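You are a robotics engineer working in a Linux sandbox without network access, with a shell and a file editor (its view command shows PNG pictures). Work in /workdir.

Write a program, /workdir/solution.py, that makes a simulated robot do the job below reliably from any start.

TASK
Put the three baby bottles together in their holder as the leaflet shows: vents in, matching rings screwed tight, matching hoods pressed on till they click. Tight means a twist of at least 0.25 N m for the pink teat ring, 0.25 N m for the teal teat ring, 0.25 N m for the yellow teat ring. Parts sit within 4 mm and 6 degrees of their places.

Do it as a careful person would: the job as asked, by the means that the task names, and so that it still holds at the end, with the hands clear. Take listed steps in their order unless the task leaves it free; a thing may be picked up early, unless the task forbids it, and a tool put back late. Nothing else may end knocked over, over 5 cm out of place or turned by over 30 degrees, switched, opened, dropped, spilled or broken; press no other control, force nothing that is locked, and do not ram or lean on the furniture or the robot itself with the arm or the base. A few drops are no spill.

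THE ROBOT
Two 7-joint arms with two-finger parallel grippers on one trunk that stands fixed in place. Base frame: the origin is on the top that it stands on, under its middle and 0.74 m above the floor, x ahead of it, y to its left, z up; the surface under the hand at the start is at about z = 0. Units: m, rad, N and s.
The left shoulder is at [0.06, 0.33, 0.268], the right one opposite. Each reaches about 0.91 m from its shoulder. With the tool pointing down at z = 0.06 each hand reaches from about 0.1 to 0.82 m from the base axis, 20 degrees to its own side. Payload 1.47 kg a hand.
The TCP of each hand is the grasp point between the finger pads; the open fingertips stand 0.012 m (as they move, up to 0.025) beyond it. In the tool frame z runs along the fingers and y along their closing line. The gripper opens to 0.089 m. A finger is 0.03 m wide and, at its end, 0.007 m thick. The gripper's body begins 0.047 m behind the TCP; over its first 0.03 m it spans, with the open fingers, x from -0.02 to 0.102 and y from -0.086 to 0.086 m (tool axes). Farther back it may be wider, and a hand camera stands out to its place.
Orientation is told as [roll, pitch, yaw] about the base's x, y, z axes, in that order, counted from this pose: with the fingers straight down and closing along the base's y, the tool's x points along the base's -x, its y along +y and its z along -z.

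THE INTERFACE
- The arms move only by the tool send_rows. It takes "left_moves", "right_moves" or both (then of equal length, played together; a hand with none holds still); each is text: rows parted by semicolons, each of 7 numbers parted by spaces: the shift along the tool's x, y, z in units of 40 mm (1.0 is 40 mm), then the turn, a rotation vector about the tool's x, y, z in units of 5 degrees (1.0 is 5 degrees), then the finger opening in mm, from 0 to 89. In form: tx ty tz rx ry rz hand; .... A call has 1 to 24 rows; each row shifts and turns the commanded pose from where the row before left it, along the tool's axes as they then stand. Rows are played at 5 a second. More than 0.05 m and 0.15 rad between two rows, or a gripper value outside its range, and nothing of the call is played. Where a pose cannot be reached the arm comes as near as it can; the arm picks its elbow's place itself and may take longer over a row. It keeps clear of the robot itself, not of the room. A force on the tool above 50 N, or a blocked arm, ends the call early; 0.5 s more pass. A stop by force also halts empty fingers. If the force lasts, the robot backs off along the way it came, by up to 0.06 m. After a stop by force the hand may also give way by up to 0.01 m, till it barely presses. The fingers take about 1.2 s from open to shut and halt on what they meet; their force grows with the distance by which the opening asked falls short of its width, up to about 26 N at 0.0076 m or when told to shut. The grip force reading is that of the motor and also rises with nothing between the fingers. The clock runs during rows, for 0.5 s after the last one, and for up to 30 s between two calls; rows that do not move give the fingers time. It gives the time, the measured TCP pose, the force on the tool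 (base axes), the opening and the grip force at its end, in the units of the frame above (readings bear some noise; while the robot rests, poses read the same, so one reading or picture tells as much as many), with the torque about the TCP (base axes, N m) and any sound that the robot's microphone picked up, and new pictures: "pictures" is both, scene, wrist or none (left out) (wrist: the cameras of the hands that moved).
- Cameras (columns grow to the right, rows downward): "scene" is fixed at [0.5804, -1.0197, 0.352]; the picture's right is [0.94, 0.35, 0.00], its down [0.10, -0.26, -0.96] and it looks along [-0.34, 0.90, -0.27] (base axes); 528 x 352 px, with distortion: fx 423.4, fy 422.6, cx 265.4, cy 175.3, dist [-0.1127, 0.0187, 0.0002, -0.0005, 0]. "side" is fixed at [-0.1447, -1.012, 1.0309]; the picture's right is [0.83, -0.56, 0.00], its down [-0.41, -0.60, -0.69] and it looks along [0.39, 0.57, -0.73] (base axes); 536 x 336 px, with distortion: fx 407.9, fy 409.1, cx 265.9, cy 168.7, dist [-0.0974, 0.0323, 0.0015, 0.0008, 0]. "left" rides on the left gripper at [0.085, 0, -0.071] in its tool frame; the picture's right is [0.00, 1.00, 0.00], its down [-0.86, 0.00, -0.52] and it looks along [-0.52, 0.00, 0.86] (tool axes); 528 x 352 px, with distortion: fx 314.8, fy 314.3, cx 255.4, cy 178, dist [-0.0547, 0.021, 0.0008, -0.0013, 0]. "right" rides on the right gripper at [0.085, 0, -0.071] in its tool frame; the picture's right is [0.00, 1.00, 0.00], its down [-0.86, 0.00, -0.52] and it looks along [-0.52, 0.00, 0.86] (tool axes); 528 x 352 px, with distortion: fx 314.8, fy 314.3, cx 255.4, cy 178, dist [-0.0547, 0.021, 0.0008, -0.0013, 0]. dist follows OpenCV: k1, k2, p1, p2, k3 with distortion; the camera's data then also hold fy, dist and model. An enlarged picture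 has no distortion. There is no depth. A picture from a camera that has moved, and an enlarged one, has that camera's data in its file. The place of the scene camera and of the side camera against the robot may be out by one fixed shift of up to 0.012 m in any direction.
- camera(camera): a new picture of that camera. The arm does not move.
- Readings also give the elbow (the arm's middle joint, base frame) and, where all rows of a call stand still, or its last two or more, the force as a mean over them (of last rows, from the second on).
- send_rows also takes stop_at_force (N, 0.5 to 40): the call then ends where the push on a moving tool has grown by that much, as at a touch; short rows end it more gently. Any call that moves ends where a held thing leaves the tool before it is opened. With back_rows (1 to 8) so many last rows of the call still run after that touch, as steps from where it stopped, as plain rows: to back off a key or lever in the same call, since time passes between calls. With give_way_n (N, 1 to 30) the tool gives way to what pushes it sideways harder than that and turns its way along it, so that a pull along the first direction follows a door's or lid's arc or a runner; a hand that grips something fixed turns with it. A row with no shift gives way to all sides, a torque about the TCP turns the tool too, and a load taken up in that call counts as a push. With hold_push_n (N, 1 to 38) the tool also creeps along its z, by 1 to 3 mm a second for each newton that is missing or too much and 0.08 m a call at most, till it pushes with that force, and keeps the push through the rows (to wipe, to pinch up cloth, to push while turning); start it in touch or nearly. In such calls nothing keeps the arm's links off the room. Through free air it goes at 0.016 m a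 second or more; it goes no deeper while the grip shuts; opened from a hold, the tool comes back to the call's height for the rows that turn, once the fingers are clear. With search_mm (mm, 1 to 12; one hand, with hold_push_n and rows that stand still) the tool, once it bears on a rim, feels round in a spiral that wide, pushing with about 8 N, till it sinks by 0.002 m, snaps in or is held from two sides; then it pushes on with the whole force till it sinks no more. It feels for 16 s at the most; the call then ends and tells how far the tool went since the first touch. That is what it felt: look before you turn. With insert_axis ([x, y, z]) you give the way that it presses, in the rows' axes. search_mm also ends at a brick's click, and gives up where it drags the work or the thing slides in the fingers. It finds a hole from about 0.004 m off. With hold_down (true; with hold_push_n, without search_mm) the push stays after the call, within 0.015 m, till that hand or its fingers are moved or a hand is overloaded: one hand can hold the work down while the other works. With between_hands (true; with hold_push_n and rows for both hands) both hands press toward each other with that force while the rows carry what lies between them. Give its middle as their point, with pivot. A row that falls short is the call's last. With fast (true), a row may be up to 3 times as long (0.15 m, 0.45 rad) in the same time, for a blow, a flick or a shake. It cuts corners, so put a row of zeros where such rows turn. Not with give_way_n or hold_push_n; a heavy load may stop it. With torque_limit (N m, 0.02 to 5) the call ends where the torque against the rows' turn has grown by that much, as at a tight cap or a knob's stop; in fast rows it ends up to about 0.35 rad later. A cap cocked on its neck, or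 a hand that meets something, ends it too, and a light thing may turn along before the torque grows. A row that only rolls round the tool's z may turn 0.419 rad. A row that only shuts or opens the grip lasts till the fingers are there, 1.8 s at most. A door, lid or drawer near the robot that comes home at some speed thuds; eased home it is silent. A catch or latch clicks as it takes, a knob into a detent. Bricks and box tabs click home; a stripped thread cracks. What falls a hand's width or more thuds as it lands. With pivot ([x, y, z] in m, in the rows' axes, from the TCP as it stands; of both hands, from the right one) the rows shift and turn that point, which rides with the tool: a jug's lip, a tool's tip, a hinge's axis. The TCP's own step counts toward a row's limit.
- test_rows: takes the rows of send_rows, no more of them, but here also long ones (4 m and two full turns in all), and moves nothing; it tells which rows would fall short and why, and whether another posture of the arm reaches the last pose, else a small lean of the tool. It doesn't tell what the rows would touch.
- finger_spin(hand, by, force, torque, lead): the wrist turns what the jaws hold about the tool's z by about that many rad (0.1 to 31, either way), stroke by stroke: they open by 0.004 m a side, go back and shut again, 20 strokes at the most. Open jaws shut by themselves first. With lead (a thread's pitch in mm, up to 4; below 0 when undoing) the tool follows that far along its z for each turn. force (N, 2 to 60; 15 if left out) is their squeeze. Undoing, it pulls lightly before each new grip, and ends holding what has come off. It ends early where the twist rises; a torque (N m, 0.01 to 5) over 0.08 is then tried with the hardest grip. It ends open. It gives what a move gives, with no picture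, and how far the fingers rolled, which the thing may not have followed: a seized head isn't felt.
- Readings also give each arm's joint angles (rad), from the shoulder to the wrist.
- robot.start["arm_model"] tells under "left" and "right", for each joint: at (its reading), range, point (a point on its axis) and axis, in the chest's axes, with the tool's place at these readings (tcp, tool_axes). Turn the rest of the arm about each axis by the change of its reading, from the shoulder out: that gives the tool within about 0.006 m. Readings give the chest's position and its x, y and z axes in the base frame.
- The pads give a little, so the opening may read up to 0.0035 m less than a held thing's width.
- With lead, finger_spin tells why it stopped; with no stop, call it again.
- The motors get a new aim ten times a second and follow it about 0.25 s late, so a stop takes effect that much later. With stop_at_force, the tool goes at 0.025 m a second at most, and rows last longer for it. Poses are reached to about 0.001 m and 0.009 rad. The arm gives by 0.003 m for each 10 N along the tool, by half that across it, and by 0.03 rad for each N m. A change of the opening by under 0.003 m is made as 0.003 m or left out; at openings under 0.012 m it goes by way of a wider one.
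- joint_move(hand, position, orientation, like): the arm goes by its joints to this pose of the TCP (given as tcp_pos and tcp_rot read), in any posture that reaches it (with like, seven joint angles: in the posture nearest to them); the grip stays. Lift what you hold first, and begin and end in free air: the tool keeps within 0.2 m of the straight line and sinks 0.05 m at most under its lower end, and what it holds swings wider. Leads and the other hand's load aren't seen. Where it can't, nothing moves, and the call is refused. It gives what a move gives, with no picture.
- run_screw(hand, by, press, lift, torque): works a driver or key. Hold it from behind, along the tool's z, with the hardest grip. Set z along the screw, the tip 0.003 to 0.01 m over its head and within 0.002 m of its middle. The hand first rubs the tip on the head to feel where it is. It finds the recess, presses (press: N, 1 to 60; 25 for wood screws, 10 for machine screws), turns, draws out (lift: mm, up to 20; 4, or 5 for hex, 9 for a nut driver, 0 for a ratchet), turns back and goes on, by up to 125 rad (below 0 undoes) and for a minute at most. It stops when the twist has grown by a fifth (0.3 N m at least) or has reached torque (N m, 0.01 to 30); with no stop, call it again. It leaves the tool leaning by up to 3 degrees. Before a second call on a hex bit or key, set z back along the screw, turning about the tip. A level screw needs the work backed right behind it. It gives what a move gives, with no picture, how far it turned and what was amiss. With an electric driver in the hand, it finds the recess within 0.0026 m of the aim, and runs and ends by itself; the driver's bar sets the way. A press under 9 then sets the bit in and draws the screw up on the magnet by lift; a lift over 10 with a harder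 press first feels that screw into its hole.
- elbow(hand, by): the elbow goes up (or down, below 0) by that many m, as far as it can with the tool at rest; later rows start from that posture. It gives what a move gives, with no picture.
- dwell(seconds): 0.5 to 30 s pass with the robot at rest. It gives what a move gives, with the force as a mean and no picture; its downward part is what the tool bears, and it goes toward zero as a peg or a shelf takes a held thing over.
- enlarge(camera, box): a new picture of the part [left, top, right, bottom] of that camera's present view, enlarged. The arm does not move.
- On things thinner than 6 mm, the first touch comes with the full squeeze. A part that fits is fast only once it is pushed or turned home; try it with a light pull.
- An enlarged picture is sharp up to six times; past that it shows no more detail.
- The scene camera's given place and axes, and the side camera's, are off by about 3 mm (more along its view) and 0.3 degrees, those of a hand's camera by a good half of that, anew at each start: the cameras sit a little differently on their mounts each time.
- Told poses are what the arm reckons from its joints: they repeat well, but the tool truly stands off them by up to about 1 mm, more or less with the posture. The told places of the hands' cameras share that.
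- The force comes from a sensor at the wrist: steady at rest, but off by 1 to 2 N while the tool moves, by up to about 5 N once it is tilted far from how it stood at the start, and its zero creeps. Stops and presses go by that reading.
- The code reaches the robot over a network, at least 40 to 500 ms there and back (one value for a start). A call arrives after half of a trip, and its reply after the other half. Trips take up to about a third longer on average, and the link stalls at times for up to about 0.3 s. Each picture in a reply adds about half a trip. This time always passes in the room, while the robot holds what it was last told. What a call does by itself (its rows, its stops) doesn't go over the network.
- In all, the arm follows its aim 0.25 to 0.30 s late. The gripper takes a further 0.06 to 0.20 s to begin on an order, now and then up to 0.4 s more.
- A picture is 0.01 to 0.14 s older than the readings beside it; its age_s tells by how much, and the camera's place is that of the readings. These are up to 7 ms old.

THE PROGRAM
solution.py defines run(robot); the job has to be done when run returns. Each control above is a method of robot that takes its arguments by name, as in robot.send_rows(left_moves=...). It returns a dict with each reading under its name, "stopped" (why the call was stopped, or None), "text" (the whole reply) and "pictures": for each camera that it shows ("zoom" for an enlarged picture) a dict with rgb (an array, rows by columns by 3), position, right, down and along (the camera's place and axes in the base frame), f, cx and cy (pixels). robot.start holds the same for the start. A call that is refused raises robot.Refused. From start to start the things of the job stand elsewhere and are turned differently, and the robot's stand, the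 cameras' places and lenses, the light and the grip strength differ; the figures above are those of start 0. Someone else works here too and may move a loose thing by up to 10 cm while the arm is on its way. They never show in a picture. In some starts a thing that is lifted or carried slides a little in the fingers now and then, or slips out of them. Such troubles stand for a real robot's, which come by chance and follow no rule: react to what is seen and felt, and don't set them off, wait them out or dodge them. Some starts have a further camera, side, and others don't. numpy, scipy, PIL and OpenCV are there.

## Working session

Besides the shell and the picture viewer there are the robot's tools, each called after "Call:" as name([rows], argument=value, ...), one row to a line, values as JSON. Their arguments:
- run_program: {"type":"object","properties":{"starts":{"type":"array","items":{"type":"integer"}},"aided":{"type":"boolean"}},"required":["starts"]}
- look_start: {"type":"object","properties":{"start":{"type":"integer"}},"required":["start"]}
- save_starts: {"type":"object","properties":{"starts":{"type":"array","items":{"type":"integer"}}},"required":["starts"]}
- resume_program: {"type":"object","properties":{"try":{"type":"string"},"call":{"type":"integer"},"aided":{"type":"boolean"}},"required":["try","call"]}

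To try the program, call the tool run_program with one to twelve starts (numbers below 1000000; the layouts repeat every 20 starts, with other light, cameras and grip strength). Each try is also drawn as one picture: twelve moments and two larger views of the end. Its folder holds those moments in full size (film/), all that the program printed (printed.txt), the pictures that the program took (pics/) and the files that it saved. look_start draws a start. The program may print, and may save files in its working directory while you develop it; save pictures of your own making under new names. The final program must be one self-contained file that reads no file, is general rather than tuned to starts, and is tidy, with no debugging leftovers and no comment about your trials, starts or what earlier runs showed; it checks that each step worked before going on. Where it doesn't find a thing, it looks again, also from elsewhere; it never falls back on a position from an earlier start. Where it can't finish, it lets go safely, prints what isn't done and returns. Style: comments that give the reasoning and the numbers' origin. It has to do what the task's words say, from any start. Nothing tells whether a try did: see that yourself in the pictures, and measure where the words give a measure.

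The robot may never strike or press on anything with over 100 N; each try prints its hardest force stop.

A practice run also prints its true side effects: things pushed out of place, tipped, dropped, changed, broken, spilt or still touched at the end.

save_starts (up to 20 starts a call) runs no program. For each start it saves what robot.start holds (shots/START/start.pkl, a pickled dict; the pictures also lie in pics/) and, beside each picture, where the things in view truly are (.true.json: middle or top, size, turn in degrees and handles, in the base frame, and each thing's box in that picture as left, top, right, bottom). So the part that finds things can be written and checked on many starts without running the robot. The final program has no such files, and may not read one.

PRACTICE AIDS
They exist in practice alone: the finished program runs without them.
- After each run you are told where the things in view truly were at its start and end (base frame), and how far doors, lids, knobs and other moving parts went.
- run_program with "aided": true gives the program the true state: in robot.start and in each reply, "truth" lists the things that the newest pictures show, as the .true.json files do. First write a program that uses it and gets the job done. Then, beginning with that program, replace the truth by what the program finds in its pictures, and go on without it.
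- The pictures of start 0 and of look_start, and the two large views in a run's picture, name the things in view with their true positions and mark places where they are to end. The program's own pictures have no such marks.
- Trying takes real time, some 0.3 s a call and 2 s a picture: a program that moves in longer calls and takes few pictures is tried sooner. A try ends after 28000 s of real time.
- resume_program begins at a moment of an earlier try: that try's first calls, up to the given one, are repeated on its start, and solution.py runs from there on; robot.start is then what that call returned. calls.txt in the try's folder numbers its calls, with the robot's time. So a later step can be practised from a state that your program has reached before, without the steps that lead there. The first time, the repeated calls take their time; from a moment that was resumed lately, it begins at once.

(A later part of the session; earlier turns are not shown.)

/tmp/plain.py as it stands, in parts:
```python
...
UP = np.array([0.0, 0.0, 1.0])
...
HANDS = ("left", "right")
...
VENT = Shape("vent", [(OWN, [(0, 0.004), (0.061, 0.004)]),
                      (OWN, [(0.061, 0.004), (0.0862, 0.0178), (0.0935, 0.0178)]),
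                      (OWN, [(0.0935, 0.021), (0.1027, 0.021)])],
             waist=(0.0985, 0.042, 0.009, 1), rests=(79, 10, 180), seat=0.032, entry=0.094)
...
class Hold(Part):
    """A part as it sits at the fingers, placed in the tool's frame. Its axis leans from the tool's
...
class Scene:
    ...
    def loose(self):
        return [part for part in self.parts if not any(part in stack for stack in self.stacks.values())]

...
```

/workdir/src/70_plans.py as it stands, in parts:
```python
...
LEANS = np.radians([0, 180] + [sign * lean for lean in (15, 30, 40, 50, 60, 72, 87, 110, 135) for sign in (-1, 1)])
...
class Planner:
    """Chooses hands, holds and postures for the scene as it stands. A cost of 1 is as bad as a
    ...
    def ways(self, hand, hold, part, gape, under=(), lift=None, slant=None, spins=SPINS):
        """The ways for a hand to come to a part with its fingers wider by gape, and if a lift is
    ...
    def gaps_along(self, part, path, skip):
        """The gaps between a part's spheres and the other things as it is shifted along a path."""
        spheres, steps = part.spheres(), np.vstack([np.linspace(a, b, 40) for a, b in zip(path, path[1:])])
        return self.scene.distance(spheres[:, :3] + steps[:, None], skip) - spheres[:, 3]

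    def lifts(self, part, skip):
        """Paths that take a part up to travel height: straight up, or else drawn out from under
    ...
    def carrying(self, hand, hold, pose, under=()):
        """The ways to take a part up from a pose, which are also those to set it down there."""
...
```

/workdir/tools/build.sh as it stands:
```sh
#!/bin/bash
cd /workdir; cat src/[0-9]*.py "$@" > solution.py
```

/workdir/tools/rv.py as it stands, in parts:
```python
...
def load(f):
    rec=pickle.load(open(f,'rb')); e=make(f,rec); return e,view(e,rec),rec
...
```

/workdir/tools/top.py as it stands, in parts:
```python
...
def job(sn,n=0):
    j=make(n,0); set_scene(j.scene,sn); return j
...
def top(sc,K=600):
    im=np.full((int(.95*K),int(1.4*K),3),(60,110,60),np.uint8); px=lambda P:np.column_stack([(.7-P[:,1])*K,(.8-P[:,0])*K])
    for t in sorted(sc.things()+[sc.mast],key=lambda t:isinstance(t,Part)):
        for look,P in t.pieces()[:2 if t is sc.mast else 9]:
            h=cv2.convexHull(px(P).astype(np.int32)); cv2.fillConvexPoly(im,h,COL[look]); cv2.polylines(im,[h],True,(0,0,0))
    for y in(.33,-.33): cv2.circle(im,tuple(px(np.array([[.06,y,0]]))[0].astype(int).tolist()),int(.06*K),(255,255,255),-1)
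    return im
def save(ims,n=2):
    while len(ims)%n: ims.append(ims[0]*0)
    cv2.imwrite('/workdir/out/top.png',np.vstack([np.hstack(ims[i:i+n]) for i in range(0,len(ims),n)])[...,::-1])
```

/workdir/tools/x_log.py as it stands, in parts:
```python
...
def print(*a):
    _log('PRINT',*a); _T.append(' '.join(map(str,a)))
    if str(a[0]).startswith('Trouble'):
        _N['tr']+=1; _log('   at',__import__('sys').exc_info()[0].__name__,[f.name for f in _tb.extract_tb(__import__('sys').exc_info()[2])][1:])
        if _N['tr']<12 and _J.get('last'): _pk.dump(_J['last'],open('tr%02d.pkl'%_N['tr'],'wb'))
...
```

Call:
run_program(starts=[4,19,15,25,39,24,32,21,34,23], aided=true)

```text
start 4: the program ran to its end; ended at 1276 s after 651 calls; force stops 0; side effects: none; picture: runs/033_start4/film.png
truly, at the start (base frame, m): bottle holder middle [0.241, -0.053, 0.016], turned 166.0 degrees; pink bottle middle [0.128, 0.127, 0.059], turned 69.0 degrees; vent tube middle [0.47, 0.169, 0.015], turned 85.0 degrees; teal bottle middle [0.313, 0.174, 0.059], turned -22.0 degrees; vent tube middle [0.339, 0.357, 0.013], turned 27.0 degrees; yellow bottle middle [0.271, 0.088, 0.059], turned -82.0 degrees; vent tube middle [0.433, -0.084, 0.013], turned 127.0 degrees; pink teat ring middle [0.361, -0.501, 0.031], turned -38.0 degrees; pink bottle hood middle [0.356, -0.378, 0.026], turned 3.0 degrees; teal teat ring middle [0.489, -0.179, 0.031], turned 131.0 degrees; teal bottle hood middle [0.393, -0.267, 0.026], turned 37.0 degrees; yellow teat ring middle [0.189, -0.513, 0.031], turned 14.0 degrees; yellow bottle hood middle [0.27, -0.262, 0.026], turned -44.0 degrees; vent stand middle [0.457, 0.165, 0.052], turned -91.0 degrees; leaflet middle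 [0.688, -0.113, 0.133], turned -90.0 degrees
truly, at the end (base frame, m): bottle holder middle [0.241, -0.053, 0.016], turned 166.0 degrees; pink bottle middle [0.325, -0.073, 0.067], turned 69.0 degrees; vent tube middle [0.158, -0.032, 0.083], turned -120.0 degrees; teal bottle middle [0.241, -0.054, 0.067], turned -23.0 degrees; vent tube middle [0.325, -0.072, 0.083], turned -67.0 degrees; yellow bottle middle [0.157, -0.032, 0.067], turned -98.0 degrees; vent tube middle [0.24, -0.054, 0.083], turned -134.0 degrees; pink teat ring middle [0.325, -0.073, 0.143], turned -151.0 degrees; pink bottle hood middle [0.325, -0.073, 0.155], turned 47.0 degrees; teal teat ring middle [0.241, -0.054, 0.143], turned -78.0 degrees; teal bottle hood middle [0.241, -0.054, 0.155], turned 37.0 degrees; yellow teat ring middle [0.157, -0.032, 0.143], turned -77.0 degrees; yellow bottle hood middle [0.157, -0.032, 0.155], turned 70.0 degrees
t=1276 cpu=160 calls=651 pics=110 the yellow hood has slipped out. | All three bottles are put together.

start 19: the program ran to its end; ended at 1181 s after 683 calls; force stops 0; side effects: none; picture: runs/033_start19/film.png
truly, at the start (base frame, m): bottle holder middle [0.321, -0.133, 0.016], turned -88.0 degrees; pink bottle middle [0.327, 0.181, 0.059], turned -150.0 degrees; vent tube middle [0.44, 0.298, 0.013], turned -92.0 degrees; teal bottle middle [0.241, 0.276, 0.059], turned 103.0 degrees; vent tube middle [0.287, 0.062, 0.013], turned -29.0 degrees; yellow bottle middle [0.465, -0.065, 0.059], turned -100.0 degrees; vent tube middle [0.174, 0.059, 0.013], turned 123.0 degrees; pink teat ring middle [0.417, -0.466, 0.031], turned 175.0 degrees; pink bottle hood middle [0.211, -0.339, 0.026], turned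 110.0 degrees; teal teat ring middle [0.402, -0.329, 0.031], turned 105.0 degrees; teal bottle hood middle [0.272, -0.459, 0.026], turned -50.0 degrees; yellow teat ring middle [0.18, -0.188, 0.031], turned 59.0 degrees; yellow bottle hood middle [0.497, -0.279, 0.026], turned 150.0 degrees; vent stand middle [0.444, 0.176, 0.052], turned -82.0 degrees; leaflet middle [0.669, -0.201, 0.133], turned -92.0 degrees
truly, at the end (base frame, m): bottle holder middle [0.321, -0.133, 0.016], turned -88.0 degrees; pink bottle middle [0.319, -0.046, 0.067], turned -180.0 degrees; vent tube middle [0.325, -0.219, 0.083], turned -62.0 degrees; teal bottle middle [0.322, -0.132, 0.067], turned 58.0 degrees; vent tube middle [0.323, -0.132, 0.083], turned -59.0 degrees; yellow bottle middle [0.325, -0.218, 0.067], turned -114.0 degrees; vent tube middle [0.319, -0.045, 0.083], turned -134.0 degrees; pink teat ring middle [0.319, -0.046, 0.143], turned 64.0 degrees; pink bottle hood middle [0.319, -0.046, 0.155], turned 155.0 degrees; teal teat ring middle [0.322, -0.132, 0.143], turned -40.0 degrees; teal bottle hood middle [0.322, -0.132, 0.155], turned 25.0 degrees; yellow teat ring middle [0.325, -0.218, 0.143], turned 82.0 degrees; yellow bottle hood middle [0.325, -0.218, 0.155], turned -166.0 degrees
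t=1181 cpu=157 calls=683 pics=121 All three bottles are put together.

start 15: the program ran to its end; ended at 1029 s after 618 calls; force stops 0; side effects: none; picture: runs/033_start15/film.png
truly, at the start (base frame, m): bottle holder middle [0.134, -0.037, 0.016], turned 84.0 degrees; pink bottle middle [0.205, 0.344, 0.059], turned 56.0 degrees; vent tube middle [0.341, 0.334, 0.013], turned -38.0 degrees; teal bottle middle [0.139, 0.225, 0.059], turned 168.0 degrees; vent tube middle [0.358, -0.007, 0.013], turned -36.0 degrees; yellow bottle middle [0.273, -0.077, 0.059], turned 96.0 degrees; vent tube middle [0.284, -0.156, 0.013], turned 94.0 degrees; pink teat ring middle [0.28, -0.559, 0.031], turned 25.0 degrees; pink bottle hood middle [0.175, -0.578, 0.026], turned -39.0 degrees; teal teat ring middle [0.22, -0.291, 0.031], turned -162.0 degrees; teal bottle hood middle [0.477, -0.512, 0.026], turned 115.0 degrees; yellow teat ring middle [0.168, -0.469, 0.031], turned -148.0 degrees; yellow bottle hood middle [0.35, -0.377, 0.026], turned 173.0 degrees; leaflet middle [0.563, -0.094, 0.133], turned -85.0 degrees; vent stand middle [0.349, 0.185, 0.052], turned -100.0 degrees
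truly, at the end (base frame, m): bottle holder middle [0.134, -0.037, 0.016], turned 84.0 degrees; pink bottle middle [0.126, -0.122, 0.067], turned 26.0 degrees; vent tube middle [0.145, 0.05, 0.083], turned -146.0 degrees; teal bottle middle [0.135, -0.036, 0.067], turned -103.0 degrees; vent tube middle [0.135, -0.036, 0.083], turned -104.0 degrees; yellow bottle middle [0.144, 0.05, 0.067], turned 53.0 degrees; vent tube middle [0.126, -0.122, 0.083], turned -97.0 degrees; pink teat ring middle [0.126, -0.122, 0.143], turned -41.0 degrees; pink bottle hood middle [0.126, -0.122, 0.155], turned 96.0 degrees; teal teat ring middle [0.135, -0.036, 0.143], turned 39.0 degrees; teal bottle hood middle [0.135, -0.036, 0.155], turned -155.0 degrees; yellow teat ring middle [0.144, 0.05, 0.143], turned 156.0 degrees; yellow bottle hood middle [0.144, 0.05, 0.155], turned -98.0 degrees
t=1029 cpu=131 calls=618 pics=103 All three bottles are put together.

start 25: the program ran to its end; ended at 1192 s after 646 calls; force stops 0; side effects: none; picture: runs/033_start25/film.png
truly, at the start (base frame, m): bottle holder middle [0.243, -0.146, 0.016], turned -89.0 degrees; pink bottle middle [0.126, -0.07, 0.059], turned -7.0 degrees; vent tube middle [0.394, -0.057, 0.013], turned -34.0 degrees; teal bottle middle [0.329, 0.35, 0.059], turned 161.0 degrees; vent tube middle [0.214, 0.166, 0.013], turned -11.0 degrees; yellow bottle middle [0.031, 0.109, 0.059], turned -173.0 degrees; vent tube middle [0.475, -0.025, 0.013], turned -5.0 degrees; pink teat ring middle [0.088, -0.431, 0.031], turned -138.0 degrees; pink bottle hood middle [0.261, -0.458, 0.026], turned -81.0 degrees; teal teat ring middle [0.438, -0.315, 0.031], turned -55.0 degrees; teal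 bottle hood middle [0.354, -0.571, 0.026], turned 59.0 degrees; yellow teat ring middle [0.427, -0.42, 0.031], turned -108.0 degrees; yellow bottle hood middle [0.127, -0.208, 0.026], turned -135.0 degrees; vent stand middle [0.376, 0.108, 0.052], turned -93.0 degrees; leaflet middle [0.625, -0.078, 0.133], turned -85.0 degrees
truly, at the end (base frame, m): bottle holder middle [0.243, -0.146, 0.016], turned -89.0 degrees; pink bottle middle [0.242, -0.059, 0.067], turned 7.0 degrees; vent tube middle [0.244, -0.146, 0.083], turned -90.0 degrees; teal bottle middle [0.244, -0.145, 0.067], turned 86.0 degrees; vent tube middle [0.242, -0.06, 0.083], turned -92.0 degrees; yellow bottle middle [0.246, -0.232, 0.067], turned -8.0 degrees; vent tube middle [0.247, -0.231, 0.083], turned -165.0 degrees; pink teat ring middle [0.242, -0.059, 0.143], turned 154.0 degrees; pink bottle hood middle [0.242, -0.059, 0.155], turned 8.0 degrees; teal teat ring middle [0.244, -0.145, 0.143], turned 161.0 degrees; teal bottle hood middle [0.244, -0.145, 0.155], turned 162.0 degrees; yellow teat ring middle [0.246, -0.232, 0.143], turned 116.0 degrees; yellow bottle hood middle [0.246, -0.232, 0.155], turned -134.0 degrees
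t=1192 cpu=176 calls=646 pics=104 All three bottles are put together.

start 39: the program ran to its end; ended at 1469 s after 718 calls; force stops 0; side effects: none; picture: runs/033_start39/film.png
truly, at the start (base frame, m): bottle holder middle [0.321, -0.133, 0.016], turned -88.0 degrees; pink bottle middle [0.327, 0.181, 0.059], turned -150.0 degrees; vent tube middle [0.44, 0.298, 0.013], turned -92.0 degrees; teal bottle middle [0.241, 0.276, 0.059], turned 103.0 degrees; vent tube middle [0.287, 0.062, 0.013], turned -29.0 degrees; yellow bottle middle [0.465, -0.065, 0.059], turned -100.0 degrees; vent tube middle [0.174, 0.059, 0.013], turned 123.0 degrees; pink teat ring middle [0.417, -0.466, 0.031], turned 175.0 degrees; pink bottle hood middle [0.211, -0.339, 0.026], turned 110.0 degrees; teal teat ring middle [0.402, -0.329, 0.031], turned 105.0 degrees; teal bottle hood middle [0.272, -0.459, 0.026], turned -50.0 degrees; yellow teat ring middle [0.18, -0.188, 0.031], turned 59.0 degrees; yellow bottle hood middle [0.497, -0.279, 0.026], turned 150.0 degrees; vent stand middle [0.444, 0.176, 0.052], turned -82.0 degrees; leaflet middle [0.669, -0.201, 0.133], turned -92.0 degrees
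truly, at the end (base frame, m): bottle holder middle [0.321, -0.133, 0.016], turned -88.0 degrees; pink bottle middle [0.319, -0.046, 0.067], turned 180.0 degrees; vent tube middle [0.325, -0.219, 0.083], turned -47.0 degrees; teal bottle middle [0.322, -0.132, 0.067], turned 58.0 degrees; vent tube middle [0.322, -0.132, 0.083], turned -88.0 degrees; yellow bottle middle [0.325, -0.219, 0.067], turned -114.0 degrees; vent tube middle [0.32, -0.046, 0.083], turned -135.0 degrees; pink teat ring middle [0.319, -0.046, 0.143], turned 46.0 degrees; pink bottle hood middle [0.319, -0.046, 0.155], turned 155.0 degrees; teal teat ring middle [0.322, -0.132, 0.143], turned -40.0 degrees; teal bottle hood middle [0.322, -0.132, 0.155], turned 25.0 degrees; yellow teat ring middle [0.325, -0.219, 0.143], turned -128.0 degrees; yellow bottle hood middle [0.325, -0.219, 0.155], turned -151.0 degrees
t=1469 cpu=181 calls=718 pics=132 the yellow teat ring is not where it was. | All three bottles are put together.

start 24: the program ran to its end; ended at 1129 s after 669 calls; force stops 0; side effects: none; picture: runs/033_start24/film.png
truly, at the start (base frame, m): bottle holder middle [0.241, -0.053, 0.016], turned 166.0 degrees; pink bottle middle [0.128, 0.127, 0.059], turned 69.0 degrees; vent tube middle [0.47, 0.169, 0.015], turned 85.0 degrees; teal bottle middle [0.313, 0.174, 0.059], turned -22.0 degrees; vent tube middle [0.339, 0.357, 0.013], turned 27.0 degrees; yellow bottle middle [0.271, 0.088, 0.059], turned -82.0 degrees; vent tube middle [0.433, -0.084, 0.013], turned 127.0 degrees; pink teat ring middle [0.361, -0.501, 0.031], turned -38.0 degrees; pink bottle hood middle [0.356, -0.378, 0.026], turned 3.0 degrees; teal teat ring middle [0.489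, -0.179, 0.031], turned 131.0 degrees; teal bottle hood middle [0.392, -0.268, 0.026], turned 37.0 degrees; yellow teat ring middle [0.189, -0.513, 0.031], turned 14.0 degrees; yellow bottle hood middle [0.27, -0.262, 0.026], turned -44.0 degrees; vent stand middle [0.457, 0.164, 0.052], turned -91.0 degrees; leaflet middle [0.688, -0.113, 0.133], turned -90.0 degrees
truly, at the end (base frame, m): bottle holder middle [0.241, -0.053, 0.016], turned 166.0 degrees; pink bottle middle [0.325, -0.073, 0.067], turned 69.0 degrees; vent tube middle [0.158, -0.034, 0.083], turned -119.0 degrees; teal bottle middle [0.24, -0.054, 0.067], turned -22.0 degrees; vent tube middle [0.24, -0.054, 0.083], turned -45.0 degrees; yellow bottle middle [0.158, -0.033, 0.067], turned -93.0 degrees; vent tube middle [0.325, -0.073, 0.083], turned -89.0 degrees; pink teat ring middle [0.325, -0.073, 0.143], turned -166.0 degrees; pink bottle hood middle [0.325, -0.073, 0.155], turned 45.0 degrees; teal teat ring middle [0.24, -0.054, 0.143], turned -72.0 degrees; teal bottle hood middle [0.24, -0.054, 0.155], turned 38.0 degrees; yellow teat ring middle [0.158, -0.033, 0.143], turned -100.0 degrees; yellow bottle hood middle [0.158, -0.033, 0.155], turned -58.0 degrees
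t=1129 cpu=151 calls=669 pics=112 the yellow teat ring is not where it was. | All three bottles are put together.

start 32: the program ran to its end; ended at 1306 s after 638 calls; force stops 0; side effects: none; picture: runs/033_start32/film.png
truly, at the start (base frame, m): bottle holder middle [0.235, -0.058, 0.016], turned 158.0 degrees; pink bottle middle [0.456, -0.066, 0.059], turned 9.0 degrees; vent tube middle [0.297, 0.363, 0.057], turned -122.0 degrees; teal bottle middle [0.082, 0.202, 0.059], turned 36.0 degrees; vent tube middle [0.274, 0.3, 0.015], turned -82.0 degrees; yellow bottle middle [0.184, 0.104, 0.059], turned -37.0 degrees; vent tube middle [0.449, 0.297, 0.013], turned 20.0 degrees; pink teat ring middle [0.086, -0.501, 0.031], turned -134.0 degrees; pink bottle hood middle [0.434, -0.359, 0.026], turned 112.0 degrees; teal teat ring middle [0.235, -0.375, 0.031], turned -177.0 degrees; teal bottle hood middle [0.332, -0.532, 0.026], turned 29.0 degrees; yellow teat ring middle [0.309, -0.263, 0.031], turned 108.0 degrees; yellow bottle hood middle [0.192, -0.267, 0.026], turned -140.0 degrees; vent stand middle [0.314, 0.243, 0.052], turned -95.0 degrees; leaflet middle [0.627, -0.016, 0.133], turned -86.0 degrees
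truly, at the end (base frame, m): bottle holder middle [0.235, -0.058, 0.016], turned 159.0 degrees; pink bottle middle [0.316, -0.09, 0.067], turned 4.0 degrees; vent tube middle [0.235, -0.058, 0.083], turned -121.0 degrees; teal bottle middle [0.236, -0.058, 0.067], turned 66.0 degrees; vent tube middle [0.155, -0.027, 0.083], turned -135.0 degrees; yellow bottle middle [0.155, -0.026, 0.067], turned -22.0 degrees; vent tube middle [0.316, -0.089, 0.083], turned -100.0 degrees; pink teat ring middle [0.316, -0.09, 0.143], turned 152.0 degrees; pink bottle hood middle [0.316, -0.09, 0.155], turned 143.0 degrees; teal teat ring middle [0.236, -0.058, 0.143], turned 26.0 degrees; teal bottle hood middle [0.236, -0.058, 0.155], turned 74.0 degrees; yellow teat ring middle [0.155, -0.026, 0.143], turned -81.0 degrees; yellow bottle hood middle [0.155, -0.026, 0.155], turned -36.0 degrees
t=1306 cpu=176 calls=638 pics=110 the pink teat ring is not where it was. | All three bottles are put together.

start 21: the program ran to its end; ended at 1312 s after 676 calls; force stops 0; side effects: none; picture: runs/033_start21/film.png
truly, at the start (base frame, m): bottle holder middle [0.306, -0.09, 0.016], turned -97.0 degrees; pink bottle middle [0.167, 0.142, 0.059], turned -110.0 degrees; vent tube middle [0.175, 0.468, 0.013], turned 41.0 degrees; teal bottle middle [0.285, 0.113, 0.059], turned -139.0 degrees; vent tube middle [0.33, 0.562, 0.013], turned -1.0 degrees; yellow bottle middle [0.476, 0.141, 0.059], turned 176.0 degrees; vent tube middle [0.482, 0.442, 0.013], turned 47.0 degrees; pink teat ring middle [0.354, -0.439, 0.031], turned -109.0 degrees; pink bottle hood middle [0.137, -0.221, 0.026], turned -135.0 degrees; teal teat ring middle [0.174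, -0.036, 0.031], turned -93.0 degrees; teal bottle hood middle [0.452, -0.341, 0.026], turned -85.0 degrees; yellow teat ring middle [0.501, -0.01, 0.031], turned 145.0 degrees; yellow bottle hood middle [0.433, -0.227, 0.026], turned 15.0 degrees; vent stand middle [0.405, 0.396, 0.052], turned -85.0 degrees; leaflet middle [0.675, -0.039, 0.133], turned -86.0 degrees
truly, at the end (base frame, m): bottle holder middle [0.307, -0.09, 0.016], turned -98.0 degrees; pink bottle middle [0.319, -0.004, 0.067], turned -109.0 degrees; vent tube middle [0.32, -0.004, 0.083], turned -153.0 degrees; teal bottle middle [0.308, -0.09, 0.067], turned -155.0 degrees; vent tube middle [0.295, -0.176, 0.083], turned 72.0 degrees; yellow bottle middle [0.296, -0.176, 0.067], turned 132.0 degrees; vent tube middle [0.308, -0.09, 0.083], turned -125.0 degrees; pink teat ring middle [0.319, -0.004, 0.143], turned 139.0 degrees; pink bottle hood middle [0.319, -0.004, 0.155], turned -138.0 degrees; teal teat ring middle [0.308, -0.09, 0.143], turned 94.0 degrees; teal bottle hood middle [0.308, -0.09, 0.155], turned -41.0 degrees; yellow teat ring middle [0.296, -0.176, 0.143], turned -71.0 degrees; yellow bottle hood middle [0.296, -0.176, 0.155], turned -4.0 degrees
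t=1312 cpu=163 calls=676 pics=119 something has been moved. | something has been moved. | All three bottles are put together.

start 34: the program ran to its end; ended at 1113 s after 633 calls; force stops 0; side effects: none; picture: runs/033_start34/film.png
truly, at the start (base frame, m): bottle holder middle [0.332, 0.096, 0.016], turned -89.0 degrees; pink bottle middle [0.266, 0.339, 0.059], turned -55.0 degrees; vent tube middle [0.466, 0.358, 0.013], turned 138.0 degrees; teal bottle middle [0.236, 0.484, 0.059], turned 162.0 degrees; vent tube middle [0.431, 0.517, 0.013], turned 91.0 degrees; yellow bottle middle [0.483, 0.221, 0.059], turned -149.0 degrees; vent tube middle [0.229, 0.132, 0.013], turned -128.0 degrees; pink teat ring middle [0.261, -0.321, 0.031], turned -140.0 degrees; pink bottle hood middle [0.29, -0.088, 0.026], turned -83.0 degrees; teal teat ring middle [0.093, -0.187, 0.031], turned -40.0 degrees; teal bottle hood middle [0.435, -0.333, 0.026], turned -72.0 degrees; yellow teat ring middle [0.261, -0.19, 0.031], turned -3.0 degrees; yellow bottle hood middle [0.456, 0.023, 0.026], turned 145.0 degrees; vent stand middle [0.382, 0.394, 0.052], turned -89.0 degrees; leaflet middle [0.674, 0.131, 0.133], turned -87.0 degrees
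truly, at the end (base frame, m): bottle holder middle [0.332, 0.096, 0.016], turned -89.0 degrees; pink bottle middle [0.331, 0.182, 0.067], turned -85.0 degrees; vent tube middle [0.333, 0.009, 0.083], turned -121.0 degrees; teal bottle middle [0.333, 0.096, 0.067], turned 72.0 degrees; vent tube middle [0.333, 0.096, 0.083], turned -124.0 degrees; yellow bottle middle [0.334, 0.009, 0.067], turned -179.0 degrees; vent tube middle [0.331, 0.182, 0.083], turned -106.0 degrees; pink teat ring middle [0.331, 0.182, 0.143], turned -28.0 degrees; pink bottle hood middle [0.331, 0.182, 0.155], turned -54.0 degrees; teal teat ring middle [0.333, 0.096, 0.143], turned 28.0 degrees; teal bottle hood middle [0.333, 0.096, 0.155], turned -13.0 degrees; yellow teat ring middle [0.334, 0.009, 0.143], turned -161.0 degrees; yellow bottle hood middle [0.334, 0.009, 0.155], turned 131.0 degrees
t=1113 cpu=141 calls=633 pics=99 All three bottles are put together.

start 23: the program ran to its end; ended at 1531 s after 652 calls; force stops 0; side effects: none; picture: runs/033_start23/film.png
truly, at the start (base frame, m): bottle holder middle [0.315, -0.122, 0.016], turned 91.0 degrees; pink bottle middle [0.456, -0.107, 0.059], turned -134.0 degrees; vent tube middle [0.436, -0.002, 0.013], turned -106.0 degrees; teal bottle middle [0.363, 0.359, 0.059], turned 26.0 degrees; vent tube middle [0.29, 0.228, 0.013], turned -146.0 degrees; yellow bottle middle [0.203, -0.047, 0.059], turned 41.0 degrees; vent tube middle [0.254, 0.156, 0.013], turned 88.0 degrees; pink teat ring middle [0.15, -0.156, 0.031], turned 58.0 degrees; pink bottle hood middle [0.449, -0.252, 0.026], turned 90.0 degrees; teal teat ring middle [0.358, -0.362, 0.031], turned -109.0 degrees; teal bottle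 hood middle [0.498, -0.36, 0.026], turned 177.0 degrees; yellow teat ring middle [0.195, -0.314, 0.031], turned -13.0 degrees; yellow bottle hood middle [0.129, -0.523, 0.026], turned -97.0 degrees; vent stand middle [0.415, 0.15, 0.052], turned -90.0 degrees; leaflet middle [0.68, -0.159, 0.133], turned -92.0 degrees
truly, at the end (base frame, m): bottle holder middle [0.315, -0.122, 0.016], turned 91.0 degrees; pink bottle middle [0.317, -0.209, 0.067], turned -148.0 degrees; vent tube middle [0.436, -0.002, 0.013], turned -106.0 degrees; teal bottle middle [0.315, -0.121, 0.067], turned -25.0 degrees; vent tube middle [0.315, -0.121, 0.083], turned -70.0 degrees; yellow bottle middle [0.315, -0.036, 0.067], turned 57.0 degrees; vent tube middle [0.317, -0.209, 0.083], turned -71.0 degrees; pink teat ring middle [0.317, -0.209, 0.143], turned -144.0 degrees; pink bottle hood middle [0.317, -0.209, 0.155], turned 89.0 degrees; teal teat ring middle [0.315, -0.121, 0.143], turned 108.0 degrees; teal bottle hood middle [0.315, -0.121, 0.155], turned -138.0 degrees; yellow teat ring middle [0.195, -0.314, 0.031], turned -13.0 degrees; yellow bottle hood middle [0.129, -0.523, 0.026], turned -97.0 degrees
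t=1531 cpu=285 calls=652 pics=159 the blue vent can't be reached. | the blue vent can't be reached. | the blue vent can't be reached. | the blue vent can't be reached. | the blue vent can't be reached. | the blue vent can't be reached. | the blue vent can't be reached. | the blue vent can't be reached. | Not done: yellow: vent in, teat ring screwed tight, hood clicked on.
```

```bash
cd /workdir; grep -E "pick|push|put " runs/030_start3/log.txt | grep vent | cut -c1-120; tools/build.sh; cat > /tmp/t9.py <<'EOF'
import sys; sys.path.insert(0,'/workdir/tools')
from top import *
D=pickle.load(open('/workdir/runs/033_start23/sv02.pkl','rb')); j=job(D['post']); sc=j.scene
p=[p for p in sc.loose() if p.shape is VENT][0]; print(p.base,p.axis,p.middle,p.resting,sc.stand.base,np.degrees(sc.stand.yaw))
pl=Planner(j.mover); print([l[-1].round(2) for l in pl.lifts(p,[p])]); print(pl.gaps_along(p,[0*UP,UP*.14],[p])[::4]*1e3)
for hold in (Hold.by_waist,Hold.by_tube):
  for hand in HANDS: print(hold.__name__,hand,[(round(np.degrees(l)),round(w[0].cost,1)) for l in sorted(LEANS) for w in [pl.carrying(hand,hold(p,l),p)] if w],[(round(np.degrees(l)),round(w[0].cost,1)) for l in sorted(LEANS) for w in [pl.ways(hand,hold(p,l),p,.011)] if w])
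save([top(sc)],1)
EOF
OMP_NUM_THREADS=1 python3 /tmp/t9.py | sed 's/np.float64//g'
```

```text
 156.7    11 #99 pick left blue vent lean -72 cost 0.6 at [0.3024 0.1509 0.0356] 
 172.9    11 #109 put left blue vent lean -72 cost 1.8 at [ 0.3281 -0.2016  0.1508] pink
 192.3    13 #123 pick left blue vent lean -60 cost 1.2 at [0.2613 0.2704 0.0348] 
 216.3    13 #136 put left blue vent lean -60 cost 1.3 at [ 0.3277 -0.118   0.1537] teal
 241.1    19 #154 pick right blue vent lean -110 cost 0.8 at [ 0.4435 -0.0039  0.0342] 
 270.9    20 #167 put right blue vent lean -110 cost 0.5 at [0.257  0.125  0.0346] 
 290.6    21 #182 pick right blue vent lean -87 cost 0.1 at [0.3127 0.1243 0.0342] 
 307.0    21 #193 put right blue vent lean -87 cost 2.6 at [ 0.3019 -0.0288  0.1462] yellow
[ 0.484 -0.017  0.002] [-0.941  0.265  0.209] [ 0.436 -0.004  0.012] True [0.415 0.149 0.   ] 89.36882302400272
[array([0.  , 0.  , 0.14])]
[[52.848 45.751 41.75  38.575 29.798 19.43  12.712]
 [54.444 48.378 44.599 40.758 31.162 19.594 12.712]
 [59.286 50.964 44.599 40.758 31.162 19.594 12.712]
 [59.832 50.964 44.599 40.758 31.162 19.594 12.712]
 [59.832 50.964 44.599 40.758 31.162 19.594 12.712]
 [59.832 50.964 44.599 40.758 31.162 19.594 12.712]
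 [59.832 50.964 44.599 40.758 31.162 19.628 13.02 ]
 [59.837 51.097 45.075 41.819 33.106 22.78  17.566]
 [61.589 53.855 48.958 46.797 39.24  30.123 26.135]
 [66.25  59.756 56.055 54.884 48.293 40.111 36.998]]
by_waist left [] []
by_waist right [] []
by_tube left [] []
by_tube right [] []
```

View /workdir/out/top.png

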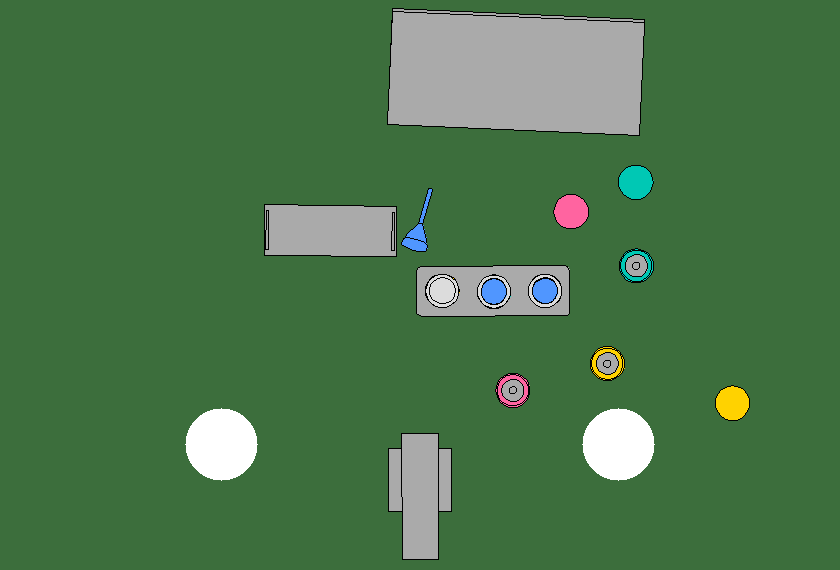

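```bash
cd /workdir; awk '$1>241 && $1<272' runs/030_start3/log.txt | cut -c1-150 | head -14; grep -A6 "def by_tube" runs/030_start3/solution.py; for s in 15 19 39 25; do awk '/pick.*vent|push/{c=12} c&&c--' runs/033_start$s/log.txt | grep -E "push|op 0.0[01]|stop_at_force': 4" | cut -c1-150 | head -8; done
```

```text
 241.1    14 #154    look 25 blue vent moved [ 0.7 -0.9  0. ] ev 0.11/0.26 edge 38/38 err [ 0.1 -0.3 -0.5] tilt 0/0
 241.1    19 #154 pick right blue vent lean -110 cost 0.8 at [ 0.4435 -0.0039  0.0342] 
 252.2    19 #157     rows r 1  [0.1418, -0.6961, 0.3471] F [0.3, 0.0, -0.3] Tz -0.01 op 0.0279  
 260.1    19 #159 approach right blue vent lean -110 cost 0.8 at [ 0.4435 -0.0039  0.0342]
 260.1    19 #160     rows r 1  [0.497, -0.0189, 0.1684] F [-0.3, 0.1, -0.5] Tz -0.01 op 0.0279  
 261.7    19 #161    look 26 blue vent moved [0.4 0.3 0.6] ev 0.90/0.96 edge 106/111 err [0.2 0.5 0.9] tilt 81/79
 261.7    19 #162     rows r 4  [0.4754, -0.0118, 0.0914] F [-0.2, 0.1, -0.2] Tz -0.01 op 0.0279  
 263.4    19 #163    look 27 blue vent moved [-0.   0.3  1.2] ev 0.90/0.93 edge 114/123 err [0.2 0.8 2.1] tilt 83/79
 263.4    19 #164     rows r 1  [0.4696, -0.0101, 0.0899] F [-0.3, -0.1, -0.4] Tz -0.03 op 0.0279  
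 264.5    19 #165     rows r 3 {'stop_at_force': 5} [0.4429, -0.0029, 0.0366] F [-0.4, 0.0, -0.2] Tz -0.02 op 0.0279  
 267.5    19 #166     rows r 1  [0.4431, -0.0032, 0.0369] F [0.1, -0.1, 0.3] Tz -0.01 op 0.0081  
 269.0    19 #167     rows r 6  [0.4425, -0.0028, 0.1808] F [-0.4, 0.3, -0.7] Tz -0.01 op 0.0081  
 270.9    20 #167 put right blue vent lean -110 cost 0.5 at [0.257  0.125  0.0346] 
    def by_tube(cls, vent, lean):
        """A lying vent by its 8 mm tube, near the pads' lower corner, which has to clear the table."""
        across = 0.010 * np.clip(4 * (vent.tilt - abs(lean)), -1, 1)
        return cls(vent, lean, 0.045, np.sign(lean) * across, finger_reach(0.008) - 0.005, 0.008)

    def tool_poses(self, part, spins):
        """The parts are round, so the tool may stand at any spin about a part's axis."""
 255.8    53 #150     rows l 1  [0.3463, 0.3409, 0.031] F [-0.3, 0.6, 0.3] Tz 0.01 op 0.008  
 257.2    53 #151     rows l 6  [0.3457, 0.3408, 0.1755] F [-0.1, 0.5, -0.2] Tz 0.0 op 0.008  
 248.8    57 #133     rows r 1  [0.2912, 0.0689, 0.0333] F [0.1, -0.4, -0.7] Tz 0.01 op 0.0079  
 250.3    57 #134     rows r 6  [0.2911, 0.0687, 0.1771] F [0.1, -0.6, -0.7] Tz 0.01 op 0.0079  
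 304.9    66 #170 push left blue vent lean -87 cost 1.5 at [0.3716 0.3197 0.06  ] 
 312.8    66 #173     rows l 1  [0.1419, 0.6958, 0.3471] F [0.1, 0.5, -0.3] Tz 0.0 op 0.0121  
 316.6    66 #175     rows l 1  [0.3846, 0.3659, 0.1688] F [-0.2, 0.2, -0.4] Tz 0.04 op 0.0121  
 317.5    66 #177     rows l 3  [0.3809, 0.3509, 0.1169] F [-0.2, 0.2, -0.1] Tz 0.03 op 0.0121  
 319.0    66 #179     rows l 1  [0.3788, 0.3485, 0.1111] F [-0.1, 0.3, -0.2] Tz 0.03 op 0.0121  
 320.2    66 #180     rows l 3 {'stop_at_force': 5} [0.3716, 0.3182, 0.0594] F [-0.2, 0.3, -0.4] Tz 0.03 op 0.0121  
 295.0    62 #136     rows r 1  [0.2917, 0.0688, 0.0331] F [0.0, -0.1, 0.5] Tz -0.01 op 0.0079  
 296.8    62 #137     rows r 6  [0.2914, 0.0689, 0.1773] F [-0.2, -0.5, 0.2] Tz -0.01 op 0.0079  
 359.3    70 #172 push left blue vent lean -87 cost 1.5 at [0.3707 0.3188 0.0582] 
 371.3    70 #176     rows l 1  [0.142, 0.6955, 0.347] F [-0.4, -0.4, 0.5] Tz -0.02 op 0.0122  
 375.7    70 #178     rows l 1  [0.3813, 0.3654, 0.1683] F [-0.3, -0.7, 1.5] Tz -0.01 op 0.0122  
 376.8    71 #180     rows l 3  [0.3781, 0.3518, 0.1147] F [-0.3, -1.0, 1.4] Tz -0.01 op 0.0122  
 379.0    71 #182     rows l 1  [0.3776, 0.3489, 0.1101] F [-0.1, -0.8, 1.6] Tz -0.02 op 0.0122  
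 380.8    71 #183     rows l 3 {'stop_at_force': 5} [0.3707, 0.3189, 0.0583] F [-0.1, -1.0, 1.5] Tz -0.02 op 0.0122  
 307.8    81 #157     rows l 1  [0.4717, -0.0298, 0.0341] F [-0.3, -0.5, 0.4] Tz 0.01 op 0.008  
 309.4    81 #158     rows l 6  [0.4709, -0.0298, 0.1779] F [-0.6, -0.4, -0.2] Tz 0.01 op 0.008  
```

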